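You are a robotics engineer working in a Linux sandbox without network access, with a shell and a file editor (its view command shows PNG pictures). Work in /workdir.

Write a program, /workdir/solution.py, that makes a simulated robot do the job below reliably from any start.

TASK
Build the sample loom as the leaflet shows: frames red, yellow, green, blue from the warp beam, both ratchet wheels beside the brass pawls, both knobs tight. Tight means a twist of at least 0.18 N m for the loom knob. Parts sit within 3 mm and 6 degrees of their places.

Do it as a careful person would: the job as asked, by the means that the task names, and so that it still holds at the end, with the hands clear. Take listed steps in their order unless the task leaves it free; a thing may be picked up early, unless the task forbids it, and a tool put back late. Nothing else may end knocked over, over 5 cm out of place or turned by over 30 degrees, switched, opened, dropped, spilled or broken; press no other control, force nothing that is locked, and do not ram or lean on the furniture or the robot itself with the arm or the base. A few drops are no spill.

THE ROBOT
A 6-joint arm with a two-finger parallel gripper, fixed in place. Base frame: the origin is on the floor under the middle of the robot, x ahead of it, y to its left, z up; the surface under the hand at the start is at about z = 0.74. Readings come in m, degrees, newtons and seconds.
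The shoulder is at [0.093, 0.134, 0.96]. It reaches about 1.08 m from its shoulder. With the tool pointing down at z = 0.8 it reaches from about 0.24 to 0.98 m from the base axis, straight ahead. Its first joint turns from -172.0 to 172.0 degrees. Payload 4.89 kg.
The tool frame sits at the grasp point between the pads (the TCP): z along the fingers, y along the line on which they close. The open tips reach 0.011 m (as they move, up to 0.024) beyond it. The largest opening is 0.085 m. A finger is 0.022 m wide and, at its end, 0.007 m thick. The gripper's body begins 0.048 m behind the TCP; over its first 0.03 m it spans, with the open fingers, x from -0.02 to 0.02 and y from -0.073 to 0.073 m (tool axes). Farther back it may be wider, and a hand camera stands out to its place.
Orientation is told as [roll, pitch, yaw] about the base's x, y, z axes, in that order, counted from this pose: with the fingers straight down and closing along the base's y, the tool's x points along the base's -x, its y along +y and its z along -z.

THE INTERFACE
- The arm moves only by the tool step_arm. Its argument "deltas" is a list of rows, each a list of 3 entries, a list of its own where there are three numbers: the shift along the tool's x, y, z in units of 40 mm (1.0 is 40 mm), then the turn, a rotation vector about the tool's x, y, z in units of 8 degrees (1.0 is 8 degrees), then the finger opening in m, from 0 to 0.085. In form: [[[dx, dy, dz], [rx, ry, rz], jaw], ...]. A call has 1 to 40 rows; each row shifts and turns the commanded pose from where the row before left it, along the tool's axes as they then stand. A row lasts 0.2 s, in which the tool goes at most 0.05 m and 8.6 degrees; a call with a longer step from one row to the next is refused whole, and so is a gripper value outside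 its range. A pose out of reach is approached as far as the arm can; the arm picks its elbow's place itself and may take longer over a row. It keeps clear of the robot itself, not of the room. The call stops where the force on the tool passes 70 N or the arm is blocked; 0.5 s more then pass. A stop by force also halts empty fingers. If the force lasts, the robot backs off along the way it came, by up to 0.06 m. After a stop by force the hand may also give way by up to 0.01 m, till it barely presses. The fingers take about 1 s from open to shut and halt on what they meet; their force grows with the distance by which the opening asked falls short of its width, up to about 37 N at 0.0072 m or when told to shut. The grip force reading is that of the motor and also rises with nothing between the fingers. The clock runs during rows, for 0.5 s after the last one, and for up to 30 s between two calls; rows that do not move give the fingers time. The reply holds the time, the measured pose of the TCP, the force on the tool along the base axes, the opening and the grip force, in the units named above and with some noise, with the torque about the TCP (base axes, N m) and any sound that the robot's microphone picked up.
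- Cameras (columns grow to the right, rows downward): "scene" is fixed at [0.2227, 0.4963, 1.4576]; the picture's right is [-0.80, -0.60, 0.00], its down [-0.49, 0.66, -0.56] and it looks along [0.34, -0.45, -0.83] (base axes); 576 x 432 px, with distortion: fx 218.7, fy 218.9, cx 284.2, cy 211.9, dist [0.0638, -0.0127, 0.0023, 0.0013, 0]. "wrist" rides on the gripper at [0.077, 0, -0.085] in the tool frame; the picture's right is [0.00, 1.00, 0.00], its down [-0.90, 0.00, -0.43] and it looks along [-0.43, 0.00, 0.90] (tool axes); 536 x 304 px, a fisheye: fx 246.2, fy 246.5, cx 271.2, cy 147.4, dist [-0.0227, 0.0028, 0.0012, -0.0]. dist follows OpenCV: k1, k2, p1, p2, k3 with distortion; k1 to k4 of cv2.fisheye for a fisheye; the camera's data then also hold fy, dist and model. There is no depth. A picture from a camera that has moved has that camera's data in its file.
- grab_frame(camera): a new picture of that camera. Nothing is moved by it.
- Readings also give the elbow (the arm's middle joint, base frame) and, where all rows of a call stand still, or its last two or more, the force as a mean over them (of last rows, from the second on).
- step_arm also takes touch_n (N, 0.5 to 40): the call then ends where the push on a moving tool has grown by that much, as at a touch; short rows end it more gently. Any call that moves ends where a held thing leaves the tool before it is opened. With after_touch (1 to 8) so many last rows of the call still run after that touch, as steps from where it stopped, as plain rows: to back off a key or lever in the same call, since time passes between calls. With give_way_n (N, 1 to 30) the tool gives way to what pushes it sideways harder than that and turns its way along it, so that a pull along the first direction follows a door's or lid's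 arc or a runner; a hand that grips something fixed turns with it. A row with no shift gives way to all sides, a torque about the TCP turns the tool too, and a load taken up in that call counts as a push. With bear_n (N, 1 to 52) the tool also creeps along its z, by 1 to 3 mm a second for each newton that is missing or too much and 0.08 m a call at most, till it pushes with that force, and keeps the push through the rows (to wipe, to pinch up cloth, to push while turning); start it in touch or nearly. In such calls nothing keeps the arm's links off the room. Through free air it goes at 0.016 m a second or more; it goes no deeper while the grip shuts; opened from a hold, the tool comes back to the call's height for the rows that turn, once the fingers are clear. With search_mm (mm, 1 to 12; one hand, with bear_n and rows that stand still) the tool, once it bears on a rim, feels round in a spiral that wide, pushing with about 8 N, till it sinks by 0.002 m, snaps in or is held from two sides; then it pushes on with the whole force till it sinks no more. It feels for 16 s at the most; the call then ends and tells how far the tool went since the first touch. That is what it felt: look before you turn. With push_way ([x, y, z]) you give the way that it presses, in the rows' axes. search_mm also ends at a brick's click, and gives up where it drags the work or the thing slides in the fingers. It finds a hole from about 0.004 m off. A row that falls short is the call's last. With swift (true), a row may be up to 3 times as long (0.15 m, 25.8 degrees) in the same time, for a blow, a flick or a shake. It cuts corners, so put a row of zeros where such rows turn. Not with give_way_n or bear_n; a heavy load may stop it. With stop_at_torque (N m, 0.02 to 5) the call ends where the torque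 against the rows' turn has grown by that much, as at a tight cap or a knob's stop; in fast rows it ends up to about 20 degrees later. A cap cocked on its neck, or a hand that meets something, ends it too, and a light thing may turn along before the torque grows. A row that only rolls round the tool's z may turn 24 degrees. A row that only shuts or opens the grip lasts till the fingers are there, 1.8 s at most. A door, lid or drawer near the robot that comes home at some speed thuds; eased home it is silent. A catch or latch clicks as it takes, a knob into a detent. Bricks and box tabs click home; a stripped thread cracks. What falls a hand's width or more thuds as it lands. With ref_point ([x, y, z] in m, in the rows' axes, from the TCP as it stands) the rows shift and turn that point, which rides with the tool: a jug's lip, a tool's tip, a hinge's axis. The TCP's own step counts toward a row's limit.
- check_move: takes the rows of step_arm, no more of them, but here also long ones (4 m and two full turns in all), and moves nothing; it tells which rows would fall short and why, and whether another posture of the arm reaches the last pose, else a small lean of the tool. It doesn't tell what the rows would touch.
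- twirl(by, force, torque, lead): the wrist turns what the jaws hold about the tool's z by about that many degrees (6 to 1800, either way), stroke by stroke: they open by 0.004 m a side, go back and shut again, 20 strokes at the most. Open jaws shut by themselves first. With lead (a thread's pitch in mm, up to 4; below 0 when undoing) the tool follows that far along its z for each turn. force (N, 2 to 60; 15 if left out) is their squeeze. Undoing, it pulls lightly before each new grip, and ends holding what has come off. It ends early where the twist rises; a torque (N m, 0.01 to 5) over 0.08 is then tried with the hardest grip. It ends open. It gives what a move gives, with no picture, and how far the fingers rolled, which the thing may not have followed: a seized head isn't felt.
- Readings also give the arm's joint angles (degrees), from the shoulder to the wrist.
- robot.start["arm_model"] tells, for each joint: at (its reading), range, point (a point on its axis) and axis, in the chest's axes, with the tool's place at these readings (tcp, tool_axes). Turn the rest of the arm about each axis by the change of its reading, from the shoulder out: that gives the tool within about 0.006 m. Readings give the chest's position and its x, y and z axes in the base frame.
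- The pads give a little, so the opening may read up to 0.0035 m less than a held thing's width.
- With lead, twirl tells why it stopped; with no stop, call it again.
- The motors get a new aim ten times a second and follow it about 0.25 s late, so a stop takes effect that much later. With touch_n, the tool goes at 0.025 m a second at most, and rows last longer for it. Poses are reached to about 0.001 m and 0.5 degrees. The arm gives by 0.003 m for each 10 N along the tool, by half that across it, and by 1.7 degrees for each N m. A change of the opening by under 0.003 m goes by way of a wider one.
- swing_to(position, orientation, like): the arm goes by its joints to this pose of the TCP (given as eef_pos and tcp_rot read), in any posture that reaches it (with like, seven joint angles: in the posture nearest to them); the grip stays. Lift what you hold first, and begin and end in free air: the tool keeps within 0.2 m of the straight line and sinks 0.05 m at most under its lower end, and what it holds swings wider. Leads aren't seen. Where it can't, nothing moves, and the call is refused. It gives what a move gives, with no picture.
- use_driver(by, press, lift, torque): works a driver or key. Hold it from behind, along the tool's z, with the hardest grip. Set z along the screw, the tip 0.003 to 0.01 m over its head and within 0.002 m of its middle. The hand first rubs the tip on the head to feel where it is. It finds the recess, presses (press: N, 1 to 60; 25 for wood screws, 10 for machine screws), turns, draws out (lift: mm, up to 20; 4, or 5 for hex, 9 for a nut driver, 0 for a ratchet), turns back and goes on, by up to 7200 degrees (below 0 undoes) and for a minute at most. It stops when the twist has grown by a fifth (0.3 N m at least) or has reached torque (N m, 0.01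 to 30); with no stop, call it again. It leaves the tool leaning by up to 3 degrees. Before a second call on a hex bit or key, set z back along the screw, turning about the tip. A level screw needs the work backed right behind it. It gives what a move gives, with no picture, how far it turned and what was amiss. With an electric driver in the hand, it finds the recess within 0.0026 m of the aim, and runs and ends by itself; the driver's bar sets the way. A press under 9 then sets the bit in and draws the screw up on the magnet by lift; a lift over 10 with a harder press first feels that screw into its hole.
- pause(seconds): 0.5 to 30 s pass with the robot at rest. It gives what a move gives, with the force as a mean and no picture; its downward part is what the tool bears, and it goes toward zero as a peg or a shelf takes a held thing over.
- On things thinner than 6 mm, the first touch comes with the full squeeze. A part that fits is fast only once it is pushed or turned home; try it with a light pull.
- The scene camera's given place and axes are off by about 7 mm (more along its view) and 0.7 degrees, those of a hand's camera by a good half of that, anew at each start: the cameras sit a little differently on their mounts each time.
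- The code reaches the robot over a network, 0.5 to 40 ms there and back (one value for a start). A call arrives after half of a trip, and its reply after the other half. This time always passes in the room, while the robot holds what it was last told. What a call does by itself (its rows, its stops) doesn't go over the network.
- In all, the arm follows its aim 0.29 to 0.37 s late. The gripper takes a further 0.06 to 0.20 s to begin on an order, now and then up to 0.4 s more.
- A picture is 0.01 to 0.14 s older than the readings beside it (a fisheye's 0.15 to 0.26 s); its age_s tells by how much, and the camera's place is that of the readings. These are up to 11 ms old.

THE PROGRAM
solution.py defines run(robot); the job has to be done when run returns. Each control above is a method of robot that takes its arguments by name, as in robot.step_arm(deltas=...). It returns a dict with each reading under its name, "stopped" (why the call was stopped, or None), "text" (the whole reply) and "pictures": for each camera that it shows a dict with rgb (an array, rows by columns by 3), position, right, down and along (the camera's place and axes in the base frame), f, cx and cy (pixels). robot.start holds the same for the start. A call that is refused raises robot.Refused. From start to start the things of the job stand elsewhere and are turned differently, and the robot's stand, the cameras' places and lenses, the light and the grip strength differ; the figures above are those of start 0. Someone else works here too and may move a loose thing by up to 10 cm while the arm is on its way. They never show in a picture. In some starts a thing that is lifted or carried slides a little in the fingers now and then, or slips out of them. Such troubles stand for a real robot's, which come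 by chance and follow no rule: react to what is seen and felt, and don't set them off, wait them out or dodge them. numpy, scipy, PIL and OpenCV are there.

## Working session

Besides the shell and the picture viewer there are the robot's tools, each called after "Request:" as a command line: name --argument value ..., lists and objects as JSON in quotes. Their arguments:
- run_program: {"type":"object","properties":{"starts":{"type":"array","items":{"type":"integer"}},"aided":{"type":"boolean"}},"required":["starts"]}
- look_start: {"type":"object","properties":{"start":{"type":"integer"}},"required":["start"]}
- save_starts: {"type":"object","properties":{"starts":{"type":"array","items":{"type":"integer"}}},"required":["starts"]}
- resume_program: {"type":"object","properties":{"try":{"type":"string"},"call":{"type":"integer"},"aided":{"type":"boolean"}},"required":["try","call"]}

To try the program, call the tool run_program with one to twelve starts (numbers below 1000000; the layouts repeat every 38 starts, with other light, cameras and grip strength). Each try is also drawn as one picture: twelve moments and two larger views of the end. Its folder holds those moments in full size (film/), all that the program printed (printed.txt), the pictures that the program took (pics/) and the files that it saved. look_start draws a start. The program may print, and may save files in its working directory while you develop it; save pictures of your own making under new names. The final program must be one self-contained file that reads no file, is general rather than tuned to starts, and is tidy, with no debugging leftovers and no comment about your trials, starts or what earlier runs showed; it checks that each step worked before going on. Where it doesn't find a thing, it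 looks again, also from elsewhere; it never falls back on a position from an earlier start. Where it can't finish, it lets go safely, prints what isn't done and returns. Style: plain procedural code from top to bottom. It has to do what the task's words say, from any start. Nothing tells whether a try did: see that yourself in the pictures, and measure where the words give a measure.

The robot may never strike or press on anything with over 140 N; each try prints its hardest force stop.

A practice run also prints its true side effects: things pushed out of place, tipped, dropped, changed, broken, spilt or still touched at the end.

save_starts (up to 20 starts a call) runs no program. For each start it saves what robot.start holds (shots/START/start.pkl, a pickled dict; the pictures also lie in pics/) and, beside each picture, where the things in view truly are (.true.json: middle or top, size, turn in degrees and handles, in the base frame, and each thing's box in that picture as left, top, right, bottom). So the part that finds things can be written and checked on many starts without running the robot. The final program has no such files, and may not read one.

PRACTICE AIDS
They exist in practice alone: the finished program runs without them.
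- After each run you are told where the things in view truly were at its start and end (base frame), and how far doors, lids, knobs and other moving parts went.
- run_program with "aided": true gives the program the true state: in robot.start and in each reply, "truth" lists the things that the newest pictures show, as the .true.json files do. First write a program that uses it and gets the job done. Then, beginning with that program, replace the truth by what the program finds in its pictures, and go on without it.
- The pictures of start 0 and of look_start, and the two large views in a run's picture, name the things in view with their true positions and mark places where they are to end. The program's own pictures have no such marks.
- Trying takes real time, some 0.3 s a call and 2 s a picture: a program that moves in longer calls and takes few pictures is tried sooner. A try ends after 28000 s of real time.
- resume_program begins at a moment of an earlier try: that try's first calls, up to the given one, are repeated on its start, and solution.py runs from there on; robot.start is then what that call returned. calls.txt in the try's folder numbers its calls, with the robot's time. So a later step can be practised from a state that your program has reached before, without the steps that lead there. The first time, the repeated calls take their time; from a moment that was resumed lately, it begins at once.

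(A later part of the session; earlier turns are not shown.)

```bash
cd /workdir && cat src/e_motion.py src/f_survey.py
```

```text
# ---------------------------------------------------------------- room for the arm

DOWN = turn("y", 180)
OPEN = 0.085
STRETCH_RANGE = 0.23, 0.812
WRIST_RANGE = 168
SHOULDER_LIMIT = -108
TABLE = model([box((-2000, 2000), (-2000, 2000), (-500, 0), "table")], 2000)
WALLS = model([box((side * 665, side * 2000), (-2000, 2000), (-500, 2000), "any") for side in (1, -1)], 2000)
NO_LOAD = np.zeros((0, 3))
BUMP = model([box((-12, 12), (-5, 5), (-30, 0), "any")], 20)


class Setback(Exception):
    """A step did not work; the text says how."""


def arm_for(job, tools):
    """For each tool pose: the first and last joint angles and the three corners of the wrist."""
    wrist = tools[:, :3, 3] - 0.242 * tools[:, :3, 2]
    x, y = (wrist - job.shoulder)[:, :2].T
    first = np.arctan2(y, x) - np.arcsin(0.134 / np.maximum(np.hypot(x, y), 0.134))
    side = np.c_[-np.sin(first), np.cos(first), 0 * first]
    back = unit(np.cross(side, tools[:, :3, 2]))
    last = np.arctan2(-(back * tools[:, :3, 1]).sum(axis=1), (back * tools[:, :3, 0]).sum(axis=1))
    corners = np.stack([wrist, wrist + 0.1 * back, wrist + 0.1 * back - 0.134 * side], axis=1)
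    return first / DEG, last / DEG, corners


def overreach(job, tools):
    """For each tool pose, how far it lies beyond what the arm can do; below 0 within."""
    first, last, corners = arm_for(job, np.asarray(tools))
    stretch = np.linalg.norm(corners[:, 2] - job.shoulder, axis=1)
    return np.max([STRETCH_RANGE[0] - stretch, stretch - STRETCH_RANGE[1], (np.abs(last) - WRIST_RANGE) * MM,
                   (SHOULDER_LIMIT - first) * MM], axis=0)


def hand_balls(gap):
    """Balls (x, y, z, radius) in the tool's frame that cover the hand and its camera, with some air."""
    tip, pad = tip_reach(gap), gap / 2
    balls = [(0, 0, z, 0.046) for z in np.arange(-0.095, -0.25, -0.025)]
    balls += [(0.085, y, -0.1, 0.03) for y in (-0.008, 0.008)] + [(0.05, 0, -0.11, 0.028), (-0.04, 0, -0.11, 0.022)]
    for side in (1, -1):
        balls += [(x, side * (pad + 0.0036), tip - back, 0.0036)
                  for x in (-0.0075, 0, 0.0075) for back in (0.0036, 0.011, 0.019, 0.027)]
        for x in (-0.005, 0.005):
            balls += [(x, side * (pad + 0.014), tip - 0.046, 0.015), (x, side * (0.04 + 0.2 * gap), -0.06, 0.019),
                      (x, side * 0.015, -0.068, 0.02)]
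    return np.array(balls)


def assembly(job, but=None):
    """The shapes and poses of the loom and of the parts that are in it."""
    return [(LOOM, job.loom)] + [(item.shape, job.loom @ item.place) for item in job.parts
                                 if item.done and item is not but]


def obstacles(job, but):
    """The shapes and poses of all that the arm is known to have around it."""
    things = [(TABLE, shift(z=TABLE_Z)), (WALLS, job.bench), (LEAFLET, job.leaflet)] + assembly(job) + job.bumps
    things += [(item.shape, item.pose) for item in job.parts if not (item.done or item is but or item is job.held)]
    return [(shape, pose) for shape, pose in things if pose is not None]


def hand_and_load(tools, gap, load):
    """The centres and radii of balls that cover the hand, and these points of its load, at each tool pose."""
    balls = np.vstack([hand_balls(gap), np.c_[load, np.zeros(len(load))]])
    return np.einsum("nij,bj->nbi", tools[:, :3, :3], balls[:, :3]) + tools[:, None, :3, 3], balls[:, 3]


def clearance(job, tools, gap, but=None, load=NO_LOAD, leeway=0.0):
    """For each tool pose, the least distance from the arm, and its load, to anything; -1 out of reach."""
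    tools = np.asarray(tools)
    centres, radii = hand_and_load(tools, gap, load)
    centres, radii = np.concatenate([centres, arm_for(job, tools)[2]], axis=1), np.r_[radii, [0.075] * 3]
    least = np.full(centres.shape[:2], 0.05)
    for shape, pose in obstacles(job, but):
        points = carry(inverse(pose), centres)
        near = (np.maximum(shape.low - points, points - shape.high).max(axis=2) - radii) < least
        if near.any():
            distance = distance_to(shape, points[near]) - np.broadcast_to(radii, near.shape)[near]
            least[near] = np.minimum(least[near], distance)
    return np.where(overreach(job, tools) <= leeway, least.min(axis=1), -1)


# ---------------------------------------------------------------- moving

def take_reading(job, reading):
    job.reading, job.gap = reading, reading["finger_gap"]
    job.tool = shift(*reading["eef_pos"]) @ turn("xyz", reading["tcp_rot"]) @ DOWN


def lean_and_yaw(tool):
    """The tool's orientation as a turn about the vertical followed by a lean."""
    lean = unit(np.cross(tool[:3, 2], UP)) * angle_between(-UP, tool[:3, 2]) * DEG
    return lean, heading(-(twist(np.r_[0, 0, 0, -lean]) @ tool)[:3, 0])


def line(job, start, goal, step):
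    """The poses after start on a straight way to goal; the hand turns the way that the wrist allows."""
    (lean, yaw), (last_lean, last_yaw) = lean_and_yaw(start), lean_and_yaw(goal)
    first, last, _ = arm_for(job, np.array([start, goal]))
    spin = wrap(last_yaw - yaw)
    spin += 360 * round((first[1] - first[0] - last[1] + last[0] - spin) / 360)
    way = goal[:3, 3] - start[:3, 3]
    count = int(max(np.linalg.norm(way) / step, (abs(spin) + np.linalg.norm(last_lean - lean) / DEG) / 8)) + 1
    return [twist(np.r_[start[:3, 3] + share * way, lean + share * (last_lean - lean)]) @ turn("z", yaw + share * spin)
            @ DOWN for share in np.arange(1, count + 1) / count]


def follow(job, poses, **options):
    """Moves through the poses and tells whether it got through with no stop.

    The joints stick a little, so the aim is drawn part of the way to where the tool truly is.
    """
    steps = [untwist(inverse(a) @ b) for a, b in zip([job.aim] + poses, poses + poses[-1:])]
    rows = [[(step[:3] / 0.04).tolist(), (step[3:] / (8 * DEG)).tolist(), job.jaw] for step in steps]
    for first in range(0, len(rows), 40):
        take_reading(job, job.robot.step_arm(deltas=rows[first:first + 40], **options))
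        job.aim = job.tool
        if job.held and job.gap < job.width - 0.006:
            job.held.pose, job.held.strayed_to = None, carry(job.tool, job.grip[:3, 3])
            job.held = None
            raise Setback("it slipped out of the fingers")
        if job.reading["stopped"]:
            return False
    lag = untwist(inverse(poses[-1]) @ job.tool)
    if np.linalg.norm(lag[:3]) > 0.01 or np.linalg.norm(lag[3:]) > 3 * DEG:
        job.aim = poses[-1] if np.linalg.norm(job.reading["contact_force"]) > 8 else job.tool
        raise Setback("the arm does not get there")
    job.aim = poses[-1] @ twist(lag * 0.25)
    return True


def move(job, goal, step=0.02, **options):
    return follow(job, line(job, job.aim, goal, step), **options)


def feel_towards(job, goal, step, force):
    """Goes to the goal unless it meets this force twice at one spot."""
    before = None
    while not move(job, goal, step, touch_n=force):
        if before is not None and np.linalg.norm(job.tool[:3, 3] - before) < 1.2 * MM:
            return False
        before = job.tool[:3, 3]
    return True


def set_jaw(job, opening):
    job.jaw = float(np.clip(opening, 0, OPEN))
    take_reading(job, job.robot.step_arm(deltas=[[[0, 0, 0], [0, 0, 0], job.jaw]]))


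def load_points(job):
    """Points of the held part, in the tool's frame."""
    return carry(job.grip, job.held.shape.points[::7]) if job.held else NO_LOAD


def low_routes(job, goal):
    """Ways up to the goal that keep a part that could roll away low and well inside the bench's edge at first."""
    if not job.held or job.held.kind not in ("roller", "knob") or goal[2, 3] < job.tool[2, 3] + 0.05:
        return []
    low = raised(job.tool, max(TABLE_Z + 0.07 - carry(job.tool, load_points(job))[:, 2].min(), 0))
    way, routes = line(job, low, goal, 0.012), []
    for share in (0.75, 0.55, 0.35, 0.15, 0):
        via = way[int(share * len(way))]
        inward = max(0.2 - carry(inverse(job.bench), via[:3, 3])[1], 0)
        via = shift(*job.bench[:3, 1] * inward + UP * (low - via)[2, 3]) @ via
        routes += [[low, via, raised(via, (top - via)[2, 3]), top, goal] for top in (goal, raised(goal, 0.02))]
    return routes


def clear_route(job, goal):
    """The corners of the lowest way to the goal that is clear: up and towards the robot, across, and down."""
    routes = low_routes(job, goal) + [[goal]]
    for height, pull in product((0.92, 0.96, 1.0, 1.05, 1.1), (0, 0.025, 0.06, 0.15)):
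        routes.append([shift(*pull * unit(job.shoulder - end[:3, 3]) * [1, 1, 0] + UP * max(height - end[2, 3], 0)) @ end
                       for end in (job.tool, goal)] + [goal])
    gap, load = job.width if job.held else job.jaw, load_points(job)
    leeway = max(overreach(job, [job.tool, goal]).max() + MM, 0)
    ends = clearance(job, [job.tool, goal], gap, load=load, leeway=leeway)
    best = -np.inf, None
    for route in routes:
        poses = [pose for a, b in zip([job.tool] + route, route) for pose in line(job, a, b, 0.012)]
        places = np.array([pose[:3, 3] for pose in poses])
        wanted = np.minimum(0.03, np.minimum(*[room - 0.002 + 0.3 * np.linalg.norm(places - end[:3, 3], axis=1)
                                               for room, end in zip(ends, (job.tool, goal))]))
        room = clearance(job, poses, gap, load=load, leeway=leeway)
        spare = (room - wanted).min()
        if spare >= 0:
            return route
        if spare > best[0] and room.min() > min(ends.min(), 0.005) - 0.003:
            best = spare, route
    if best[1] is None:
        raise Setback("there is no clear way")
    return best[1]


def travel(job, goal):
    poses, start = [], job.aim
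    for corner in clear_route(job, goal):
        poses += line(job, start, corner, 0.03 if job.held else 0.04) + [corner]
        start = corner
    if not follow(job, poses):
        raise Setback("the arm was stopped on its way: " + job.reading["stopped"])


def settle(job, goal, point, tolerance):
    """Goes to the goal, then shifts the hand till this point of the tool's frame is right across the fingers."""
    move(job, goal, 0.008)
    for _ in range(3):
        miss = carry(goal, point) - carry(job.tool, point)
        miss -= goal[:3, 2] * (miss @ goal[:3, 2])
        if np.linalg.norm(miss) < tolerance:
            break
        move(job, shift(*miss * 0.8) @ job.aim)


def photo(job):
    raw = job.robot.grab_frame(camera="wrist")["pictures"]["wrist"]
    return prepare(job.lens, raw, job.gap)


def picture_from(job, tools, least_room):
    """A list with a picture from the first of these poses that has room, or an empty one."""
    room = np.minimum(clearance(job, tools, OPEN), least_room + 0.015)
    if room.max() < least_room:
        return []
    try:
        travel(job, tools[room.argmax()])
    except Setback as setback:
        print(f"Looking from where the arm got to: {setback}")
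    return [photo(job)]


# ---------------------------------------------------------------- looking round

GOOD_FIT = 0.42
MOUNT_SIGMA = (5, 5, 8, 0.6, 0.6, 0.6)


def looking_down(place, yaw, tilt):
    return shift(*place) @ turn("z", yaw) @ turn("y", tilt) @ DOWN


def look_for_loom(job):
    """Finds the loom from high up, from further places if need be."""
    fits = []
    for bearing in (-25, -45, -5):
        place = carry(turn("z", bearing), (0.53, 0, 1.12))
        move(job, looking_down(place, bearing, 10), 0.04)
        fits.append(find_loom([photo(job)], place, 1.5))
        if fits[-1][1] > 0.4:
            break
    pose, quality = max(fits, key=lambda result: result[1])
    if quality < 0.25:
        raise Setback("the loom is not to be seen")
    return pose


def calibrate(job):
    """Looks at the loom from four sides, which gives its exact pose and the camera's exact mount."""
    middle = job.loom[:3, 3] * [1, 1, 0] + UP * 0.98
    bearing = heading(middle) - 14
    spins = np.clip((heading(job.loom[:3, 0]) - bearing) % 90 + np.arange(-180, 180, 90), -155, 155)
    pictures = []
    for yaw, tilt in zip(bearing + spins, (0, 14, 0, 14)):
        move(job, looking_down(middle + carry(turn("z", yaw), (0.02, 0, 0)), yaw, tilt), 0.04)
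        pictures.append(photo(job))
    results = []
    for flip, depth in product((0, 180), (0, -0.007, 0.007)):
        job.lens.correction = shift(z=depth)
        pose, quality = fit(pictures, LOOM, job.loom @ turn("z", flip), FLAT, (18, 12, 12, 8, 5, 3, 2),
                            mount_sigma=MOUNT_SIGMA)
        results.append((quality, pose, job.lens.correction))
    quality, job.loom, job.lens.correction = max(results, key=lambda result: result[0])
    if quality < 0.35:
        raise Setback("the loom does not show clearly")
    return pictures


def survey(job):
    """Pictures of the bench from above."""
    pictures = []
    for distance, aside in ((0.70, 22), (0.48, 30), (0.48, 0), (0.48, -22), (0.48, -44), (0.70, -32), (0.70, -12)):
        yaw = max(heading(job.loom[:3, 3]) + aside, -79)
        pictures += picture_from(job, [looking_down(carry(turn("z", yaw), (distance, 0, 1.08)), yaw, 5)], 0.02)
    return pictures


def survey_the_back(job):
    """Pictures of the back of the bench, which the fingers hide from above."""
    pictures = []
    for along in (0.38, 0.1, -0.25):
        pictures += picture_from(job, [job.bench @ looking_down((along, depth, 0.34), 90, -22)
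                                       for depth in (0.2, 0.12, 0.04, -0.04, -0.12)], 0.02)
    return pictures


def look_at(job, point, spin, distance):
    """A list with a picture of the table around this point, with the hand turned by about this spin."""
    spot = shift(*point[:2], TABLE_Z) @ turn("z", heading(point))
    return picture_from(job, [spot @ turn("yx", (-back, aside)) @ turn("z", spin * share) @ shift(-0.03, 0, distance) @ DOWN
                              for back in (0, 12, 25, 40) for aside in (0, 20, -20) for share in (1, 0.6)], 0.01)


def overlaps(pose, other):
    """Whether a part at this pose would be the other part over again."""
    parallel = other.kind == "knob" or abs(pose[:3, 0] @ other.pose[:3, 0]) > 0.95
    return parallel and (np.abs(carry(inverse(other.pose), pose[:3, 3])) < other.half + 0.003).all()


def is_taken(job, item, pose):
    """Whether the loom or another part is known to be at this pose."""
    points = carry(pose, item.shape.points)
    sunk = np.any([distance_to(shape, carry(inverse(other), points)) < -0.003 for shape, other in assembly(job)], axis=0)
    return sunk.mean() > 0.15 or any(overlaps(pose, other) for other in job.parts
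                                     if other is not item and other.pose is not None)


def backdrop(job):
    """What may hide a loose part, or be mistaken for one."""
    return [(LOOM_BULK, job.loom)] + assembly(job)[1:] + [(LEAFLET, job.leaflet)] * (job.leaflet is not None)


def sort_out(job, pictures):
    """Finds the loose parts in the survey's pictures; where two claim one spot, the better fit has it.

    Returns all the claims, the best first.
    """
    found, claims = {}, []
    for item in job.parts:
        if not item.done:
            if id(item.shape) not in found:
                found[id(item.shape)] = find_part(pictures, item, job.bench, backdrop(job))
            item.pose = None
            claims += [(quality, item, pose) for pose, quality in found[id(item.shape)] if quality > 0.12]
    claims.sort(key=lambda claim: -claim[0])
    for _, item, pose in claims:
        if item.pose is None and not is_taken(job, item, pose):
            item.pose = pose
    return claims


def get_bearings(job):
    """Finds the loom, the bench, the leaflet and the loose parts."""
    job.lens.correction, job.lens.margin = np.eye(4), 19
    job.loom = look_for_loom(job)
    close = calibrate(job)
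    job.lens.margin = 7
    pictures = survey(job)
    job.loom, _ = fit(close + pictures, LOOM, job.loom, FLAT, (3, 2, 2), mount_sigma=MOUNT_SIGMA)
    job.bench = find_bench(pictures, job.loom[:3, 3])
    pictures += survey_the_back(job)
    job.leaflet = find_leaflet(pictures, job.bench, [(LOOM_BULK, job.loom)])
    job.bare = map_bare_table(pictures, job.bench)
    sort_out(job, pictures)
```

```bash
cd /workdir && cat src/g_pick.py
```

```text
# ---------------------------------------------------------------- choosing a grasp

STEEPEST_LEAN = 62
OFFSETS = {"roller": (10, 0, 20, -15, 36, -36, 50, -50), "frame": (0, 8, -8, 16, -18, 28, -28, 40, 50),
           "bar": (8, 0, 20, -15, 36, -36, 55, -55, 72), "knob": (0,)}


def square_in_hand(item, grip):
    """The pads centre the part between them and turn its sides flat against them."""
    grip = spun(item, grip, np.array([0, np.copysign(1, -grip[0, 0]), 0]))
    across = grip[:3, np.abs(grip[1, :3]).argmax()]
    square = twist(np.r_[0, 0, 0, np.cross(across, [0, np.sign(across[1]), 0])]) @ grip
    square[:3, 3] = grip[:3, 3] * [1, 0, 1]
    return square


def ways_into_place(job, item):
    """The poses at which the part is in its place, each with a spin of its own."""
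    place = job.loom @ item.place
    if item.kind == "roller":
        return [place @ turn("x", roll) for roll in (0, 10, -10)]
    return [place @ turn("z", spin) for spin in range(0, 360, 30 if item.kind == "knob" else 180)]


def room_in_place(job, item, grip):
    """For each way into its place, the room that the arm has when it holds the part like this."""
    tools = [way @ inverse(grip) for way in ways_into_place(job, item)]
    if item.kind == "knob" and (angle_between(grip[:3, 2], -UP) > 4 or grip[2, 3] > 0.024):
        return np.full(len(tools), -1.0)
    return np.minimum(*[clearance(job, [raised(tool, height) for tool in tools], 2 * item.half[1], but=item)
                        for height in (0, item.drop + 0.03)])


def strain(job, points):
    """How far these points are from the distance at which the arm works best."""
    return np.abs(np.linalg.norm((points - job.shoulder)[..., :2], axis=-1) - 0.52)


def bare_spots(job):
    """Places with bare table around them, within easy reach and with room for the arm above them."""
    points, bare = job.bare
    merit = np.minimum(bare, 0.09) - 0.15 * strain(job, points)
    spots = []
    for _ in range(16):
        spots.append(points[np.unravel_index(merit.argmax(), merit.shape)])
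        merit[np.linalg.norm(points - spots[-1], axis=2) < 0.07] = -1
    room = clearance(job, [looking_down(spot + 0.2 * UP, heading(spot), 0) for spot in spots], OPEN)
    return np.array(spots)[room > min(0.03, room.max() - MM)]


def resting_tools(job, item, grip, width, most_turns):
    """Tool poses that set the part down on bare table, at most so many turns from upright, the best first."""
    load, options = carry(grip, item.shape.points[::7]), []
    for turns, rest in item.rests:
        tool = raised(rest, -carry(rest, item.shape.points)[:, 2].min()) @ inverse(grip)
        if turns > most_turns or angle_between(tool[:3, 2], -UP) > STEEPEST_LEAN:
            continue
        tools = np.array([shift(*spot) @ turn("z", yaw) @ tool for spot in bare_spots(job) for yaw in range(0, 360, 30)])
        centres, radii = hand_and_load(tools, width + 0.02, load)
        cells = (centres - job.bare[0][0, 0]) @ job.bench[:3, :2] / MAP_CELL
        low = centres[..., 2] - radii < TABLE_Z + 0.04
        room = np.where(low, sample(job.bare[1], cells) - radii, 1).min(axis=1)
        room = np.minimum(room, clearance(job, shift(z=0.04) @ tools, width + 0.02, item, load))
        fine = (room > 0.008) & (clearance(job, tools, width + 0.01, item) > 0.5 * MM)
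        cost = turns - np.minimum(room, 0.03) + 0.08 * strain(job, tools[:, :3, 3]) + 3e-5 * np.abs(arm_for(job, tools)[1])
        options += zip(cost[fine], tools[fine])
    options.sort(key=lambda option: option[0])
    return [tool for cost, tool in options if cost < options[0][0] + 0.5]


def grasp_options(item, turns, half, turning):
    """Ways to hold the part, as (cost, offset along it, flip, pitch, roll, air between it and the pads), the best first."""
    ends = max(half[0] / MM - 11, 0) * (item.kind != "knob")
    offsets = (ends, -ends) if turning else [offset for offset in OFFSETS[item.kind] if abs(offset) <= ends]
    flips = range(0, 360, 20) if item.kind == "knob" and turns != 1 else (0, 180)
    rolls = (0, 10, -10, 18, -18, 24, -24, 30, -30, 36, -36) if item.kind == "roller" else (0,)
    pitches = (32, 40, 48, 56) if turning else (0, 8, 16, 24, 32, 40, 48)
    return sorted({(abs(offset - offsets[0]) * 0.5 * (not turning) + pitch + 0.7 * abs(roll) + 20 - air,
                    offset * MM, flip, side * pitch, roll, air * MM)
                   for offset in offsets for flip in flips for roll in rolls for air in (20, 12, 7)
                   for pitch in pitches for side in (1, -1)})


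def best_grasp(job, item, stance, progress, like=None):
    """The best grasp of the part in this stance, or None.

    With progress, it takes an upright part straight into its place and brings any other a turn nearer to upright.
    Without, it serves to lay the part somewhere else.
    """
    turns, frame, rest = stance
    direct = progress and turns == 0
    half = half_sizes(item, rest)
    width = 2 * half[1]
    best = np.inf, None
    for cost, offset, flip, pitch, roll, air in grasp_options(item, turns, half, progress and turns > 0):
        if cost >= best[0]:
            break
        lean = turn("x", roll) @ turn("y", pitch)
        sink = 0.011 * abs(np.sin(pitch * DEG))
        if item.kind == "roller":
            touch = shift(x=-offset) @ lean @ shift(z=-0.01 * (1 - abs(roll) / 50) + sink / 2)
        else:
            depth = -0.004 if item.kind == "knob" else half[2] - 0.0205
            touch = shift(-offset, 0, max(depth, 0.0025 - half[2] + sink)) @ lean
        tool = frame @ turn("z", flip) @ touch @ DOWN @ shift(z=-tip_reach(width))
        _, last, _ = arm_for(job, np.array([tool, job.tool if like is None else like]))
        cost += abs(last[0] - last[1]) / (60 if like is None else 10) + 60 * abs(tool[2, 1]) * (item.kind == "knob")
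        cost += 25 * sum(np.abs(tool - other).max(axis=0) @ [3, 0, 3, 100] < 1 for other in job.tried)
        opening = min(width + air, OPEN)
        way = [tool @ shift(z=-back) for back in (0, 0.01, 0.02, 0.04, 0.07)] + [raised(tool, 0.03)]
        if cost >= best[0] or min(clearance(job, way, opening).min(), clearance(job, [tool], width, item)[0]) < 0.5 * MM:
            continue
        beside = [tool @ shift(x, y, -0.004) for x, y in ((0.004, 0), (-0.004, 0), (0, 0.004), (0, -0.004))]
        cost += max(0, 2 * MM - clearance(job, beside, opening, item).min()) / MM * 4
        grip = square_in_hand(item, inverse(tool) @ item.pose)
        if cost < best[0] and (room_in_place(job, item, grip).max() > 0 if direct
                               else resting_tools(job, item, grip, width, turns - progress)):
            best = cost, SimpleNamespace(tool=tool, opening=opening, width=width, direct=direct)
    return best[1]


def plan_grasp(job, item, like=None):
    for progress, stance in product((True, False), sorted(stances(item, item.pose), key=lambda stance: stance[0])):
        grasp = best_grasp(job, item, stance, progress, like)
        if grasp:
            return grasp
    return None


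# ---------------------------------------------------------------- picking up

def look_closely(job, item, grasp):
    """Two pictures of the part: one from aside, one from over the grasp."""
    middle = item.pose[:3, 3]
    aims = [grasp.tool] if grasp else [looking_down(middle + 0.05 * UP, heading(middle) + yaw, tilt)
                                       for tilt in (0, -15, 15, -30, 30) for yaw in (0, 90, -90)]
    pictures = []
    for views in ([shift(-0.02, side * aside, -back) for back in (0.13, 0.09, 0.17) for aside in (0.07, 0.04)
                   for side in (1, -1)], [shift(z=-back) for back in (0.07, 0.09, 0.05, 0.12)]):
        pictures += picture_from(job, [aim @ view for aim in aims for view in views], 0.004)
    return pictures


def best_way_up(pictures, item, pose, reaches, blockers):
    """The best fit, with its quality, among this pose and those that look much the same from afar."""
    poses = [pose]
    if item.kind == "knob":
        poses += [shift(*pose[:3, 3]) @ turn("z", yaw) @ turn("y", tilt)
                  for tilt in (0, 45, 90, 180) for yaw in range(0, 360, 45 if tilt % 180 else 360)]
    elif item.kind != "frame":
        poses += [pose @ (turn("z", 180) if item.kind == "roller" else turn("x", 90))]
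    return max((judge(pictures, item, start, reaches, blockers) for start in poses), key=lambda result: result[1])


def tumbled_fits(job, item, pictures, middle):
    """The poses near this point at which the pictures may show the part, each with its quality, the best first."""
    blockers, place = assembly(job), job.loom @ item.place
    poses = tumbled_poses(pictures, item, middle, blockers, False)
    if np.linalg.norm((middle - job.loom[:3, 3])[:2]) < 0.28:
        poses += tumbled_poses(pictures, item, middle, blockers, True) + [place, raised(place, item.drop)]
    fits = [best_way_up(pictures, item, pose, (8, 5, 3, 2), blockers) for pose in poses]
    return sorted([result for result in fits if not is_taken(job, item, result[0])], key=lambda result: -result[1])


def last_seen(job, item):
    return [] if item.pose is None else [item.pose]


def look_around(job, item):
    """The poses that the part may have near the place to which it has strayed."""
    if item.strayed_to is None:
        return []
    pictures = [picture for spin in (-90, 0, 90) for picture in look_at(job, item.strayed_to, spin, 0.26)]
    fits = tumbled_fits(job, item, pictures, item.strayed_to) if len(pictures) > 1 else []
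    return [pose for pose, quality in fits if quality > max(0.15, fits[0][1] / 2)][:3]


def look_everywhere(job, item):
    """The poses that the part may have anywhere on the bench, which is seen from another side at each search."""
    spots = [(along, depth, 0) for depth, way in ((0.1, 1), (0.36, -1)) for along in way * np.linspace(-0.5, 0.5, 5)]
    spin = (0, 90, -90)[job.searches % 3]
    claims = sort_out(job, [picture for spot in carry(job.bench, spots) for picture in look_at(job, spot, spin, 0.3)])
    return [pose for _, owner, pose in claims if owner is item and not is_taken(job, item, pose)][:4]


def exact_pose(job, item, grasp):
    """The part's pose from close by, or None if it is not where it is taken to be."""
    pictures, blockers = look_closely(job, item, grasp), assembly(job)
    if not pictures:
        return None
    fits = [best_way_up(pictures, item, item.pose, (16, 10, 6, 3, 2), blockers)]
    if item.strayed_to is not None and len(pictures) > 1 and fits[0][1] < 0.62:
        fits += [(pose, quality - 0.05) for pose, quality in tumbled_fits(job, item, pictures, item.pose[:3, 3])
                 if np.linalg.norm(pose[:3, 3] - item.pose[:3, 3]) < 0.05]
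    pose, quality = max(fits, key=lambda result: result[1])
    return pose if min(quality, judge(pictures[-1:], item, pose, (2,), blockers)[1]) > GOOD_FIT else None


def locate(job, item):
    """Finds the part, wherever it has got to, and returns a grasp for it, or None if there is no room for one."""
    if job.jaw < OPEN:
        if clearance(job, [job.tool], OPEN, leeway=1)[0] < 0.01:
            move(job, raised(job.aim, 0.04))
        set_jaw(job, OPEN)
    for search in (last_seen, look_around, look_everywhere):
        for guess in search(job, item):
            item.pose = guess
            grasp = plan_grasp(job, item)
            item.pose = exact_pose(job, item, grasp)
            if item.pose is None:
                item.strayed_to, job.bumps = guess[:3, 3], []
                continue
            for twin in job.parts:
                if twin is not item and twin.shape is item.shape and twin.pose is not None and overlaps(item.pose, twin):
                    twin.pose, twin.strayed_to = None, item.strayed_to
            return plan_grasp(job, item, grasp and grasp.tool)
    job.searches += 1
    raise Setback("it is not to be found")


def back_off(job, trouble):
    move(job, job.tool @ shift(z=-0.05))
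    raise Setback(trouble)


def take_hold(job, item, grasp):
    tool, way = grasp.tool, grasp.tool[:3, 2]
    job.jaw = grasp.opening
    job.tried.append(tool)
    if np.linalg.norm(np.cross(job.tool[:3, 3] - tool[:3, 3], way)) > 0.02 or angle_between(job.tool[:3, 0], tool[:3, 0]) > 10:
        travel(job, tool @ shift(z=-0.06))
    settle(job, tool @ shift(z=-0.032), (0, 0, 0.02), 1.2 * MM)
    pose, quality = judge([photo(job)], item, item.pose, (5, 3, 2), assembly(job))
    if quality < 0.3 or np.linalg.norm(np.cross(pose[:3, 3] - item.pose[:3, 3], way)) > 0.004:
        back_off(job, "it is no longer where it was")
    if not feel_towards(job, tool, 0.003, 3.5):
        if (tool[:3, 3] - job.tool[:3, 3]) @ way > 0.005:
            job.bumps += [(BUMP, job.tool @ shift(0, side * (job.jaw / 2 + 0.0035), tip_reach(job.jaw)) @ DOWN)
                          for side in (1, -1)]
            back_off(job, "a finger met something")
        move(job, job.tool @ shift(z=-0.002))
    set_jaw(job, 0)
    job.grip, job.width = square_in_hand(item, inverse(job.tool) @ item.pose), grasp.width
    if abs(job.gap + 0.0015 - grasp.width) > 0.0035 or check_grip(job, item, photo(job)) < 0.25:
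        set_jaw(job, grasp.opening)
        back_off(job, "the fingers did not shut on it as planned")
    job.held = item


def pick_up(job, item, grasp):
    take_hold(job, item, grasp)
    if item.kind == "knob" and is_home(job, item):
        unscrew(job)
    if not feel_towards(job, raised(job.aim, 0.03), 0.006, 10):
        let_go(job, item)
        raise Setback("it does not come free")


def check_grip(job, item, picture):
    """Measures anew how the part sits in the fingers, where it may have slid or tipped, and tells how well it shows.

    A frame held by a bar shows edge-on, so there only its outline is trusted, and only close to where it was.
    """
    edge_on, pads = job.width < 0.01, shift(z=tip_reach(job.gap) - 0.008)
    slips = [(0, 0)] if edge_on else product((0, 0.005, 0.01), (0,) if item.kind == "knob" else (0, -6, 6, -12, 12))
    fits = []
    for slide, tip in slips:
        grip = pads @ shift(z=slide) @ turn("y", tip) @ inverse(pads) @ job.grip
        fits.append(fit([picture], item.shape, picture.tool @ grip, (0.1 if edge_on else 1.2, 0.5, 4, 0.4, 3, 0.4),
                        (12, 8, 5, 3, 2), assembly(job), pivot=inverse(grip) @ pads, creases=not edge_on))
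        if fits[0][1] > 0.6:
            break
    best = max(fits, key=lambda result: result[1])
    pose, quality = best if best[1] > fits[0][1] + 0.18 else fits[0]
    if quality > 0.3:
        job.grip = inverse(picture.tool) @ pose
    return quality


def grip_is_sure(job, item, picture):
    """Measures the grip anew and tells whether the picture leaves no doubt about it.

    Of a frame that is held edge-on, it is the end towards the camera that gives away a tilt.
    """
    before = job.grip
    quality = check_grip(job, item, picture)
    if job.width > 0.01:
        return quality > 0.3
    edges = visible_edges(picture, item.shape, picture.tool @ job.grip, creases=False)
    end = (np.abs(edges.tangents[:, 1]) > 0.9) & (carry(job.grip, edges.points)[:, 0] > 0)
    if end.any() and np.median(match_edges(picture, edges, picture.tool @ job.grip, 2).score[end]) < 0.15:
        return False
    return quality > 0.62 and angle_between(before[:3, 2], job.grip[:3, 2]) < 3.5
```

```bash
cd /workdir && cat src/h_place.py src/i_room.py src/k_run.py
```

```text
# ---------------------------------------------------------------- putting down

KNOB_TWIST, KNOB_PITCH = 0.26, 1.0
SEAT_FIT = {"roller": 0.3, "frame": 0.56, "bar": 0.45, "knob": 0.35}
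SEAT_TOLERANCE = np.array([3.5 * MM, 3 * MM, 6 * MM, 5 * DEG, 5 * DEG, 5 * DEG])
NUDGES = np.array([(0, 0), (0, 0), (0, 0.8), (0, -0.8), (0.8, 0), (-0.8, 0), (0, 1.6), (0, -1.6)])


def let_go(job, item):
    set_jaw(job, job.width + (0.0045 if job.width < 0.01 else 0.01))
    job.held, item.pose = None, job.tool @ job.grip
    back = job.aim @ shift(z=-0.03)
    follow(job, line(job, job.aim, back, 0.006) + line(job, back, raised(back, 0.04), 0.02))


def best_resting_tool(job, item):
    """The tool pose for setting the held part down, if possible so that it can be taken well from there."""
    tools = resting_tools(job, item, job.grip, job.width, 2)
    if not tools:
        raise Setback("there is no room to set it down")
    for tool in tools[:40:3]:
        item.pose = tool @ job.grip
        if best_grasp(job, item, stances(item, item.pose)[0], True):
            return tool
    return tools[0]


def set_down(job, item):
    """Puts the held part on bare table, as near to upright as the grip allows."""
    tool = best_resting_tool(job, item)
    travel(job, raised(tool, 0.05))
    place = tool @ job.grip
    check_grip(job, item, photo(job))
    tool = place @ inverse(job.grip)
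    move(job, raised(tool, 0.02), 0.01)
    feel_towards(job, raised(tool, -0.004), 0.0015, 3.5)
    let_go(job, item)


def check_loom(job, picture):
    """Measures anew where the loom stands and tells whether the picture shows it there."""
    blockers = assembly(job)[1:] + ([(job.held.shape, picture.tool @ job.grip)] if job.held else [])
    pose, quality = fit([picture], LOOM, job.loom, (3, 3, 0.02, 0.01, 0.01, 1), (6, 3, 2), blockers)
    if quality > 0.4:
        job.loom = pose
    return quality


def find_loom_again(job):
    """Looks for a loom that has been moved."""
    pictures = []
    for spin in (0, 60):
        travel(job, looking_down(job.loom[:3, 3] * [1, 1, 0] + 1.04 * UP, heading(job.loom[:3, 3]) + spin, 0))
        pictures.append(photo(job))
    held = [(job.held.shape, picture.tool @ job.grip) for picture in pictures if job.held]
    pose, quality = find_loom(pictures, job.loom[:3, 3], 0.7, held)
    if quality < 0.25:
        raise Setback("the loom is not to be seen")
    job.loom = pose @ turn("z", 0 if pose[:3, 0] @ job.loom[:3, 0] > 0 else 180)


def best_way_in(job, item):
    """The index of the way into place that leaves the arm room and turns the wrist least."""
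    room = room_in_place(job, item, job.grip)
    if room.max() < -0.002:
        raise Setback("it cannot go in as it is held")
    last = arm_for(job, np.array([way @ inverse(job.grip) for way in ways_into_place(job, item)] + [job.tool]))[1]
    spin = np.abs(last[:-1] - last[-1] * (item.kind != "knob")) * (item.kind != "roller")
    return int(np.argmax(np.minimum(room, 0.002) - spin * 1e-6))


def put_in(job, item):
    """Lowers the held part into its place."""
    over_loom = max(item.drop + 0.03, LOOM.high[2] + 0.02 + item.half[2] - item.place[2, 3])
    for _ in range(2):
        choice = best_way_in(job, item)
        travel(job, raised(ways_into_place(job, item)[choice] @ inverse(job.grip), over_loom))
        if check_loom(job, photo(job)) > 0.3:
            break
        find_loom_again(job)
    for nudge in NUDGES:
        move(job, raised(ways_into_place(job, item)[choice] @ inverse(job.grip), item.drop + 0.014), 0.01)
        picture = photo(job)
        if not grip_is_sure(job, item, picture) and job.doubts < 2:
            job.doubts += 1
            break
        check_loom(job, picture)
        if room_in_place(job, item, job.grip)[choice] < -0.002:
            break
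        goal = shift(*job.loom[:3, :2] @ nudge * MM) @ ways_into_place(job, item)[choice] @ inverse(job.grip)
        settle(job, raised(goal, item.drop + 0.005), carry(job.grip, (0, 0, -item.half[2])), 0.5 * MM)
        goal = shift(*(job.aim[:3, 3] - goal[:3, 3]) * [1, 1, 0]) @ goal
        if feel_towards(job, raised(goal, item.drop - 0.005), 0.0006 if item.kind == "knob" else 0.0012, 3.5):
            if item.drop < 0.02 or move(job, raised(goal, 0.008), 0.004, touch_n=9):
                feel_towards(job, raised(goal, -0.008), 0.0012, 5)
        if job.tool[2, 3] - goal[2, 3] < (0.008 if item.kind == "knob" else 0.006):
            return
    move(job, raised(job.aim, item.drop + 0.03), 0.01)
    raise Setback("it does not go in as it is held")


def twirl(job, degrees, torque=KNOB_TWIST):
    """Turns the knob and tells whether the twist rose to this torque."""
    take_reading(job, job.robot.twirl(by=degrees, force=15, torque=torque, lead=KNOB_PITCH * np.sign(degrees)))
    job.aim, job.jaw = job.tool, job.gap
    return "twist" in (job.reading["stopped"] or "")


def tighten(job, item):
    """Screws the knob down, and tells whether the twist rises at the thread's end and then holds."""
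    start, job.held = carry(job.tool, job.grip[:3, 3]), None
    height, thread = job.tool[2, 3], start[2] - (job.loom @ item.place)[2, 3]
    for turns in (2, 4, 6, 8):
        if twirl(job, 720) and twirl(job, 60):
            return turns > 4
        if job.gap < job.width:
            break
        place = shift(*start[:2], height - np.clip(thread, 0, turns * KNOB_PITCH * MM))
        feel_towards(job, place @ turn("z", lean_and_yaw(job.tool)[1]) @ DOWN, 0.004, 5)
    return False


def unscrew(job):
    """Undoes the knob in the fingers till it comes off its thread, and holds it."""
    for _ in range(3):
        twirl(job, -900, 2 * KNOB_TWIST)
        if job.gap < job.width + 0.004:
            break
    set_jaw(job, 0)


def seated(job, item):
    """Whether a new picture shows the part in its place."""
    picture = photo(job)
    check_loom(job, picture)
    place = job.loom @ item.place
    pose, quality = fit([picture], item.shape, place, (3, 3, 3, 1, 3, 1), (8, 5, 3, 2), assembly(job))
    return quality > SEAT_FIT[item.kind] and (np.abs(untwist(inverse(place) @ pose)) < SEAT_TOLERANCE).all()


def is_home(job, item):
    """Whether the part was last seen in its place; a knob may be anywhere on its stud."""
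    error = inverse(job.loom @ item.place) @ item.pose
    offset = error[:3, 3] - UP * np.clip(error[2, 3], 0, item.drop * (item.kind == "knob"))
    cosine = {"roller": error[0, 0], "knob": error[2, 2]}.get(item.kind, np.abs(np.diag(error)).min())
    return np.linalg.norm(offset) < 2.3 * MM and cosine > np.cos(5 * DEG)


# ---------------------------------------------------------------- making room

def in_the_way(job, item):
    """A loose part that alone keeps the hand from this one, or None."""
    for other in job.parts:
        if other is item or other.done or other.pose is None or np.linalg.norm((other.pose - item.pose)[:3, 3]) > 0.15:
            continue
        pose, other.pose = other.pose, None
        grasp = plan_grasp(job, item)
        other.pose = pose
        if grasp and plan_grasp(job, other):
            return other
    return None


def freest_step(job, item):
    """The short level step that takes the part farthest from the things around it."""
    steps = np.array([carry(turn("z", yaw), (0.05, 0, 0)) for yaw in range(0, 360, 20)])
    points = carry(item.pose, item.shape.points[::5])
    swept = np.vstack([points + share * step for step in steps for share in (0.3, 0.6, 1)])
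    room = np.min([distance_to(shape, carry(inverse(pose), swept)) for shape, pose in obstacles(job, item)[1:]], axis=0)
    room = room.reshape(len(steps), -1)
    return steps[(np.minimum(room, 0.06).mean(axis=1) + np.minimum(room.min(axis=1), 0.02)).argmax()]


def rake_clear(job, item):
    """Reaches behind the part with shut fingers and draws it to where it has more room."""
    step, job.bumps = freest_step(job, item), []
    top = carry(item.pose, item.shape.points)[:, 2].max()
    tips = np.vstack([grid_points(shift(*item.pose[:2, 3], max(top - depth, TABLE_Z + 0.004)), (0.2, 0.2), 0.003).reshape(-1, 3)
                      for depth in (0.006, 0.016)])
    away = [distance_to(item.shape, carry(inverse(item.pose), tips + share * step)) for share in (0, 0.15, 0.3, 0.45)]
    tips = tips[(away[0] > 0.008) & (np.min(away, axis=0) < 0)]
    leans = [turn("z", heading(step) + yaw) @ turn("xy", lean) @ DOWN @ shift(z=-tip_reach(0))
             for yaw in range(0, 360, 90) for lean in ((0, 0), (25, 0), (-25, 0), (0, 25), (0, -25))]
    tools = np.array([shift(*tip) @ lean for tip in tips[::len(tips) // 300 + 1] for lean in leans]).reshape(-1, 4, 4)
    room = np.min([clearance(job, tools @ shift(z=-back), 0) for back in (0, 0.02, 0.06)]
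                  + [clearance(job, shift(*share * step) @ tools, 0, item) for share in (0.5, 1)], axis=0)
    if not (room > 0.0015).any():
        raise Setback("there is no room to take it")
    tool = tools[(np.minimum(room, 0.004) - 0.01 * np.linalg.norm(tools[:, :3, 3] - item.pose[:3, 3], axis=1) + (room > 0.0015)).argmax()]
    set_jaw(job, 0)
    travel(job, tool @ shift(z=-0.06))
    item.pose, item.strayed_to = None, item.pose[:3, 3] + step
    if not feel_towards(job, tool, 0.002, 3.5):
        move(job, job.tool @ shift(z=-0.002))
    move(job, shift(*step) @ job.aim, 0.002, touch_n=8)
    move(job, shift(*-0.1 * step) @ job.aim @ shift(z=-0.06))


def make_room(job, item):
    """Takes away what keeps the hand from the part, or else draws the part out."""
    other = in_the_way(job, item)
    grasp = other and locate(job, other)
    if grasp:
        pick_up(job, other, grasp)
    else:
        rake_clear(job, item)


# ---------------------------------------------------------------- the job

def new_job(robot):
    start, raw = robot.start, robot.start["pictures"]["wrist"]
    job = SimpleNamespace(robot=robot, jaw=OPEN, held=None, grip=None, width=None, loom=None, bench=None, leaflet=None,
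                          bare=None, bumps=[], tried=[], doubts=0, searches=0, parts=parts_list(),
                          shoulder=np.add(start["chest position"], start["arm_model"]["point"][0]))
    take_reading(job, start)
    job.aim = job.tool
    job.lens = SimpleNamespace(focal=np.array([raw["f"], raw["fy"]]), centre=np.array([raw["cx"], raw["cy"]]),
                               dist=np.array(raw["dist"]), mount=inverse(job.tool) @ camera_pose(raw),
                               correction=np.eye(4), margin=19, greys=[])
    return job


def begin(job):
    for _ in range(3):
        try:
            return get_bearings(job)
        except Setback as setback:
            print(f"Looking round: {setback}")
    raise Setback("the loom and its parts could not be made out")


def advance(job, item):
    """Finds the part and does what it needs next; tells whether it is then in its place."""
    if job.held:
        set_down(job, job.held)
        job.tried = []
    grasp = locate(job, item)
    if is_home(job, item) and not item.loose:
        return True
    if grasp is None:
        make_room(job, item)
        return False
    pick_up(job, item, grasp)
    if not grasp.direct:
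        return False
    put_in(job, item)
    item.loose = item.kind == "knob" and not tighten(job, item)
    let_go(job, item)
    if item.loose or not seated(job, item):
        raise Setback("it does not sit right")
    return True


def build_in(job, item):
    """Brings one part into its place, trying anew after each setback."""
    job.bumps, job.tried, job.doubts, job.searches = [], [], 0, 0
    latest = job.reading["time"] + 1000
    for _ in range(14):
        try:
            item.done = advance(job, item)
        except Setback as setback:
            print(f"{item.name}: {setback}")
        if item.done:
            return
        if job.searches > 2 or job.reading["time"] > latest:
            break
    raise Setback(f"the {item.name} could not be put in")


def stand_back(job):
    """Sets down whatever is still held and takes the hand well clear."""
    try:
        if job.held:
            set_down(job, job.held)
    except Setback:
        if job.held:
            feel_towards(job, raised(job.tool, TABLE_Z - job.tool[2, 3]), 0.004, 3.5)
            let_go(job, job.held)
    if job.loom is not None:
        yaw = heading(job.loom[:3, 3])
        travel(job, looking_down(carry(turn("z", yaw), (0.5, 0, 1.08)), yaw, 0))


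def run(robot):
    job = new_job(robot)
    try:
        begin(job)
        for item in job.parts:
            build_in(job, item)
    except (Setback, robot.Refused) as trouble:
        print(f"Stopped: {trouble}.")
    try:
        stand_back(job)
    except (Setback, robot.Refused) as trouble:
        print(f"The hand is not clear: {trouble}.")
    missing = [item.name for item in job.parts if not item.done]
    print("Not done: " + ", ".join(missing) + "." if missing else "The loom is built.")
```

```bash
cd /workdir && cat dev/z_debug.py dev/tools.py dev/t_boards.py dev/v.py dev/show.sh
```

```text
# ---- development wrappers (never part of the final file)
import pickle, time, copy, functools, traceback
np.set_printoptions(precision=2, suppress=True, linewidth=200)
_D = SimpleNamespace(n=0, pics=0, log=None, job=None, truth=None, t0=time.time(), depth=0, drop=None)
def _log(*a):
    if _D.log is None: _D.log = open('log.txt', 'w')
    print(' ' * _D.depth + ' '.join(str(x) for x in a), file=_D.log, flush=True)
def _desc(T): return f'{T[:3,3]*1000} yaw {heading(T[:3,0]):.2f} tilt {angle_between(T[:3,2],UP):.1f}'
def _six(T): return untwist(T) / np.array([MM] * 3 + [DEG] * 3)
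class _Robot:
    def __init__(s, r): s.r = r; s.start = r.start; s.Refused = r.Refused
    def __getattr__(s, name):
        f = getattr(s.r, name)
        def g(**k):
            if name == 'step_arm' and _D.drop is not None and _D.job.held and (_D.drop < len(k['deltas'])):
                rows = [[r[0], r[1], r[2] if i < _D.drop else min(_D.job.width + 0.008, .085)] for i, r in enumerate((k['deltas'] + [[[0,0,0],[0,0,0],0]] * 3)[:_D.drop + 3])][:40]
                _D.drop = None; f(deltas=rows); q = f(deltas=[[[0, 0, 0], [0, 0, 0], 0.0]]); q['stopped'] = 'FORCED DROP'
            else:
                if name == 'step_arm' and _D.drop is not None and _D.job.held: _D.drop -= len(k['deltas'])
                q = f(**k)
            _D.n += 1
            if 'truth' in q: _D.truth = q['truth']
            if name == 'grab_frame': _D.raw = q['pictures']
            elif 'eef_pos' in q:
                o = {a: b for a, b in k.items() if a != 'deltas'}
                _log(f"#{_D.n} {name} rows {len(k.get('deltas', []))} {o} t {q.get('time')} p {np.array(q['eef_pos'])*1000} r {q['tcp_rot']} F {q['contact_force']} T {q['wrist_torque']} gap {q['finger_gap']*1000:.1f} {q['grasp_force']}", q['stopped'] or '',
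                     *[l for l in q['text'].split('\n') if 'sound' in l.lower() or 'heard' in l.lower() or name not in ('step_arm', 'pause') and not l.startswith(('time', 'eef', 'tcp', 'contact', 'wrist', 'finger_', 'grasp', 'elbow', 'chest', 'truth'))])
            return q
        return g
def _state(job):
    return dict(loom=job.loom, bench=job.bench, leaflet=job.leaflet, lens=copy.deepcopy(job.lens), held=job.held and job.held.name, grip=job.grip, tool=job.tool, gap=job.gap, jaw=job.jaw,
                parts={p.name: (p.pose, p.done) for p in job.parts}, call=_D.n, width=job.width, shoulder=job.shoulder)
def _wrap(name, after=None, quiet=False):
    f = globals()[name]
    def g(*a, **k):
        it = [x.name for x in a if hasattr(x, 'kind')]
        if not quiet: _log('>', name, *it); _D.depth += 1
        t = time.process_time()
        try: r = f(*a, **k)
        except Setback as e:
            _log('!! Setback', name, e); raise
        finally:
            if not quiet: _D.depth -= 1
        if after: after(r, *a, **k)
        if time.process_time() - t > 3 and not quiet: _log('<', name, f'cpu {time.process_time()-t:.0f}s')
        return r
    globals()[name] = g
def _photo(r, job):
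    _D.pics += 1; r.n = _D.n
    pickle.dump(dict(_state(job), raw=_D.raw['wrist'], truth=_D.truth), open(f'p{_D.n:04d}.pkl', 'wb'))
    _log(f'#{_D.n} photo', *([(t['centre'], t['yaw'], t['tilt']) for t in _D.truth or [] if 'knob' in t['name'] and t['centre'][2] > 0.85]))
def _tr(name, pose):
    name = 'cross beam' if 'cross' in name else 'loom knob' if 'knob' in name else name
    ts = [t for t in _D.truth or [] if t['name'] == name]
    if not ts: return ''
    t = min(ts, key=lambda t: np.linalg.norm(pose[:3, 3] - t['centre']))
    return f"truth d {(pose[:3,3]-t['centre'])*1000} dyaw {wrap(heading(pose[:3,0])-t['yaw']-(0 if name=='loom frame' else 90)):.1f} tilt {t['tilt']}"
def _place(job, item):
    name = 'cross beam' if 'cross' in item.name else 'loom knob' if 'knob' in item.name else item.name
    ts = [t for t in _D.truth or [] if t['name'] == name]; lo = [t for t in _D.truth or [] if t['name'] == 'loom frame']
    if not ts or not lo: return ''
    t = min(ts, key=lambda t: np.linalg.norm((job.loom @ item.place)[:3, 3] - t['centre']))
    return f"truth d {((np.array(t['centre']) - lo[0]['centre']) @ job.loom[:3, :3] + [0, -.002 * (item.kind != 'roller'), .068] - item.place[:3, 3]) * 1000} tilt {t['tilt']}"
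def _judge(r, pictures, item, pose, reaches, *a):
    if reaches[0] != 8 and (item.kind != 'knob' or reaches[0] != 16 or r[1] > 0.55): _log('judge', len(pictures), f'q {r[1]:.2f}', _desc(r[0]), _tr(item.name, r[0]))
_wrap('photo', _photo, True)
_wrap('judge', _judge, True)
_wrap('calibrate', lambda r, job: _log('calib', _six(job.lens.correction), _desc(job.loom), _tr('loom frame', job.loom @ shift(z=.068))))
_wrap('sort_out', lambda r, job, p: [_log(i.name, None if i.pose is None else _desc(i.pose) + _tr(i.name, i.pose)) for i in job.parts if not i.done])
_wrap('plan_grasp', lambda r, job, item, *a: _log('grasp', *([_six(inverse(stances(item, item.pose)[0][1]) @ r.tool @ DOWN), f'open {r.opening*1000:.0f} direct {r.direct} turns {stances(item, item.pose)[0][0]}'] if r else [None])))
_wrap('fit', lambda r, *a, **k: setattr(_D, 'fit', r), True)
_wrap('seated', lambda r, job, item: _log(f'seat {r} q {_D.fit[1]:.2f}', _six(inverse(job.loom @ item.place) @ _D.fit[0]), _place(job, item)), True)
_wrap('is_home', lambda r, job, item: r and _log('HOME', _six(inverse(job.loom @ item.place) @ item.pose), _place(job, item)), True)
_wrap('check_grip', lambda r, job, item, p, *a: _log(f'grip q {np.round(r, 2)}', _six(job.grip @ DOWN), _tr(item.name, p.tool @ job.grip)), True)
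_wrap('grip_is_sure', lambda r, *a: r or _log('DOUBT'), True)
_wrap('tumbled_fits', lambda r, job, item, *a: [_log(f'tumbled q {q:.2f}', _desc(p), _tr(item.name, p)) for p, q in r[:3]], True)
_wrap('check_loom', lambda r, job, p, *a: _log(f'loom q {np.round(r, 2)}', _desc(job.loom), _tr('loom frame', job.loom @ shift(z=.068))), True)
_wrap('settle', lambda r, job, goal, pt, *a: _log('settled', _six(inverse(goal @ shift(*pt)) @ job.tool @ shift(*pt))), True)
for _n in WRAPPED:
    if _n in globals(): _wrap(_n)
_run, _new_job = run, new_job
def new_job(robot):
    _D.job = _new_job(robot); return _D.job
def run(robot):
    try: (globals().get('dev_run') or _run)(_Robot(robot))
    except Exception:
        _log(traceback.format_exc()); print(traceback.format_exc()[-200:])
    _log(f'real {time.time()-_D.t0:.0f}s cpu {time.process_time():.0f}s calls {_D.n} pics {_D.pics}')
    if _D.job: pickle.dump(dict(_state(_D.job), bare=_D.job.bare), open('end.pkl', 'wb'))
import pickle,glob,json,time,sys
from PIL import Image
exec(''.join(open(f).read() for f in sorted(glob.glob('/workdir/src/*.py'))))
np.set_printoptions(precision=2,suppress=True,linewidth=160)
def mk_lens(h=None):
    mount=shift(0.0771,0,-0.0843); mount[:3,:3]=Rotation.from_matrix(np.array([[0,1,0],[-0.9028,0,-0.4301],[-0.4301,0,0.9028]]).T).as_matrix()
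    return SimpleNamespace(focal=np.array([246.2,246.5]),centre=np.array([271.2,147.4]),dist=np.array([-0.0227,0.0028,0.0012,0]),mount=mount,correction=np.eye(4) if h is None else twist(h),margin=19 if h is None else 7,greys=[])
def ld(lens,f):
    d=pickle.load(open(f,'rb')); p=prepare(lens,d['pictures']['wrist'],d['finger_gap']); p.truth=d.get('truth'); return p
def draw(pic,items,z=3,crop=None,reach=3,gamma=0.7,mask=False):
    im=(255*(np.clip(pic.rgb,0,255)/255)**gamma).astype(np.uint8)
    if mask: im[cv2.morphologyEx(pic.free,cv2.MORPH_GRADIENT,np.ones((2,2)))>0]=(255,0,255)
    im=cv2.resize(im,None,fx=z,fy=z,interpolation=cv2.INTER_CUBIC); allp=[]
    for shape,pose in items:
        e=visible_edges(pic,shape,pose)
        if not len(e.points): continue
        m=match_edges(pic,e,pose,reach); px=project(pic,carry(pose,e.points)); allp.append(px)
        for q,o,s in zip(px,m.offset,m.score):
            c=(0,255,0) if abs(o)<0.9 and s>0.15 else (255,0,0) if s>0.15 else (0,120,255)
            cv2.circle(im,tuple(((q+.5)*z-.5).round().astype(int).tolist()),1,c,-1)
    if crop and allp:
        a=np.vstack(allp);c=((a.min(0)+a.max(0))/2*z).astype(int);w,h=crop
        x=int(np.clip(c[0]-w//2,0,im.shape[1]-w));y=int(np.clip(c[1]-h//2,0,im.shape[0]-h));im=im[y:y+h,x:x+w]
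    elif crop: im=im[:crop[1],:crop[0]]
    return np.ascontiguousarray(im)
def grid(ims,n,f='/tmp/a.png'):
    ims=list(ims)+[ims[0]*0]*(-len(ims)%n)
    Image.fromarray(np.vstack([np.hstack(ims[i:i+n]) for i in range(0,len(ims),n)])).save(f)
def label(im,t):
    cv2.putText(im,str(t),(4,16),0,0.5,(255,255,0),1); return im
def desc(T): return f'{T[:3,3]*1000} yaw {heading(T[:3,0]):.2f} tilt {angle_between(T[:3,2],np.array([0,0,1.])):.1f}'
six=lambda T: untwist(T)/np.array([MM]*3+[DEG]*3)
def st(run,n):
    """picture and job state saved by the debug wrapper"""
    d=pickle.load(open(f'/workdir/runs/{run}/p{n:04d}.pkl','rb'))
    job=SimpleNamespace(**{k:d[k] for k in 'loom bench leaflet lens grip tool gap jaw shoulder'.split()},parts=parts_list(),bumps=[],tried=[],held=None,width=d.get('width')); job.aim=job.tool
    try: job.bare=pickle.load(open(f'/workdir/runs/{run}/end.pkl','rb')).get('bare')
    except OSError: pass
    for p in job.parts:
        p.pose,p.done=d['parts'][p.name]
        if p.name==d['held']: job.held=p
    pic=prepare(job.lens,d['raw'],d['gap']); pic.truth=d['truth']; job.by={p.name:p for p in job.parts}
    return pic,job
def photos(run): return sorted(int(f[-8:-4]) for f in glob.glob(f'/workdir/runs/{run}/p0*.pkl'))
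exec(open('/workdir/dev/tools.py').read())
import re
def survey_pics(run):
    L=open(f'/workdir/runs/{run}/log.txt',errors='ignore').read()
    a=L[L.rindex('> survey\n',0,L.index('> locate')):L.index('> locate')]; ns=[int(n) for n in re.findall(r'#(\d+) photo',a)]
    nxt=[n for n in photos(run) if n>ns[-1]][0]; _,job=st(run,nxt); pics=[]
    for n in ns:
        d=pickle.load(open(f'/workdir/runs/{run}/p{n:04d}.pkl','rb')); pics.append(prepare(job.lens,d['raw'],d['gap']))
    return pics,job
if __name__=='__main__':
  for run in sys.argv[1:]:
    try: pics,job=survey_pics(run)
    except Exception as e: print(run,'skip'); continue
    t=time.time(); print(run,end=' '); B=find_boards(pics,job.bench,[(LOOM_BULK,job.loom)]+[(p.shape,p.pose) for p in job.parts if p.pose is not None])
    print([(BOARDS.index(s) if False else int(s is BOARDS[1]),(carry(inverse(job.bench),p[:3,3])[:2]*1000).round().tolist(),round(wrap(heading(p[:3,0])-heading(job.bench[:3,0])))) for s,p in B],f'{time.time()-t:.0f}s')
exec(open('/workdir/dev/tools.py').read())
run=sys.argv[1]; ims=[]
for n in sys.argv[3:]:
    pic,job=st(run,int(n)); ims.append(label(draw(pic,[],z=1),n))
grid(ims,int(sys.argv[2]))
#!/bin/bash
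# show.sh run 'from' [n]
awk "/$2/,0" /workdir/runs/$1/log.txt | grep -v '> travel\|> plan_grasp\|> creep\|photo$' | sed -e 's/step_arm //' -e 's/{} //' -e 's/stopped in row/STOP/' -e 's/: the force on the tool changed.*/ touch/' -e 's/, / /g' -e 's/  */ /g' | cut -c1-${W:-170} | head -${3:-60}
```

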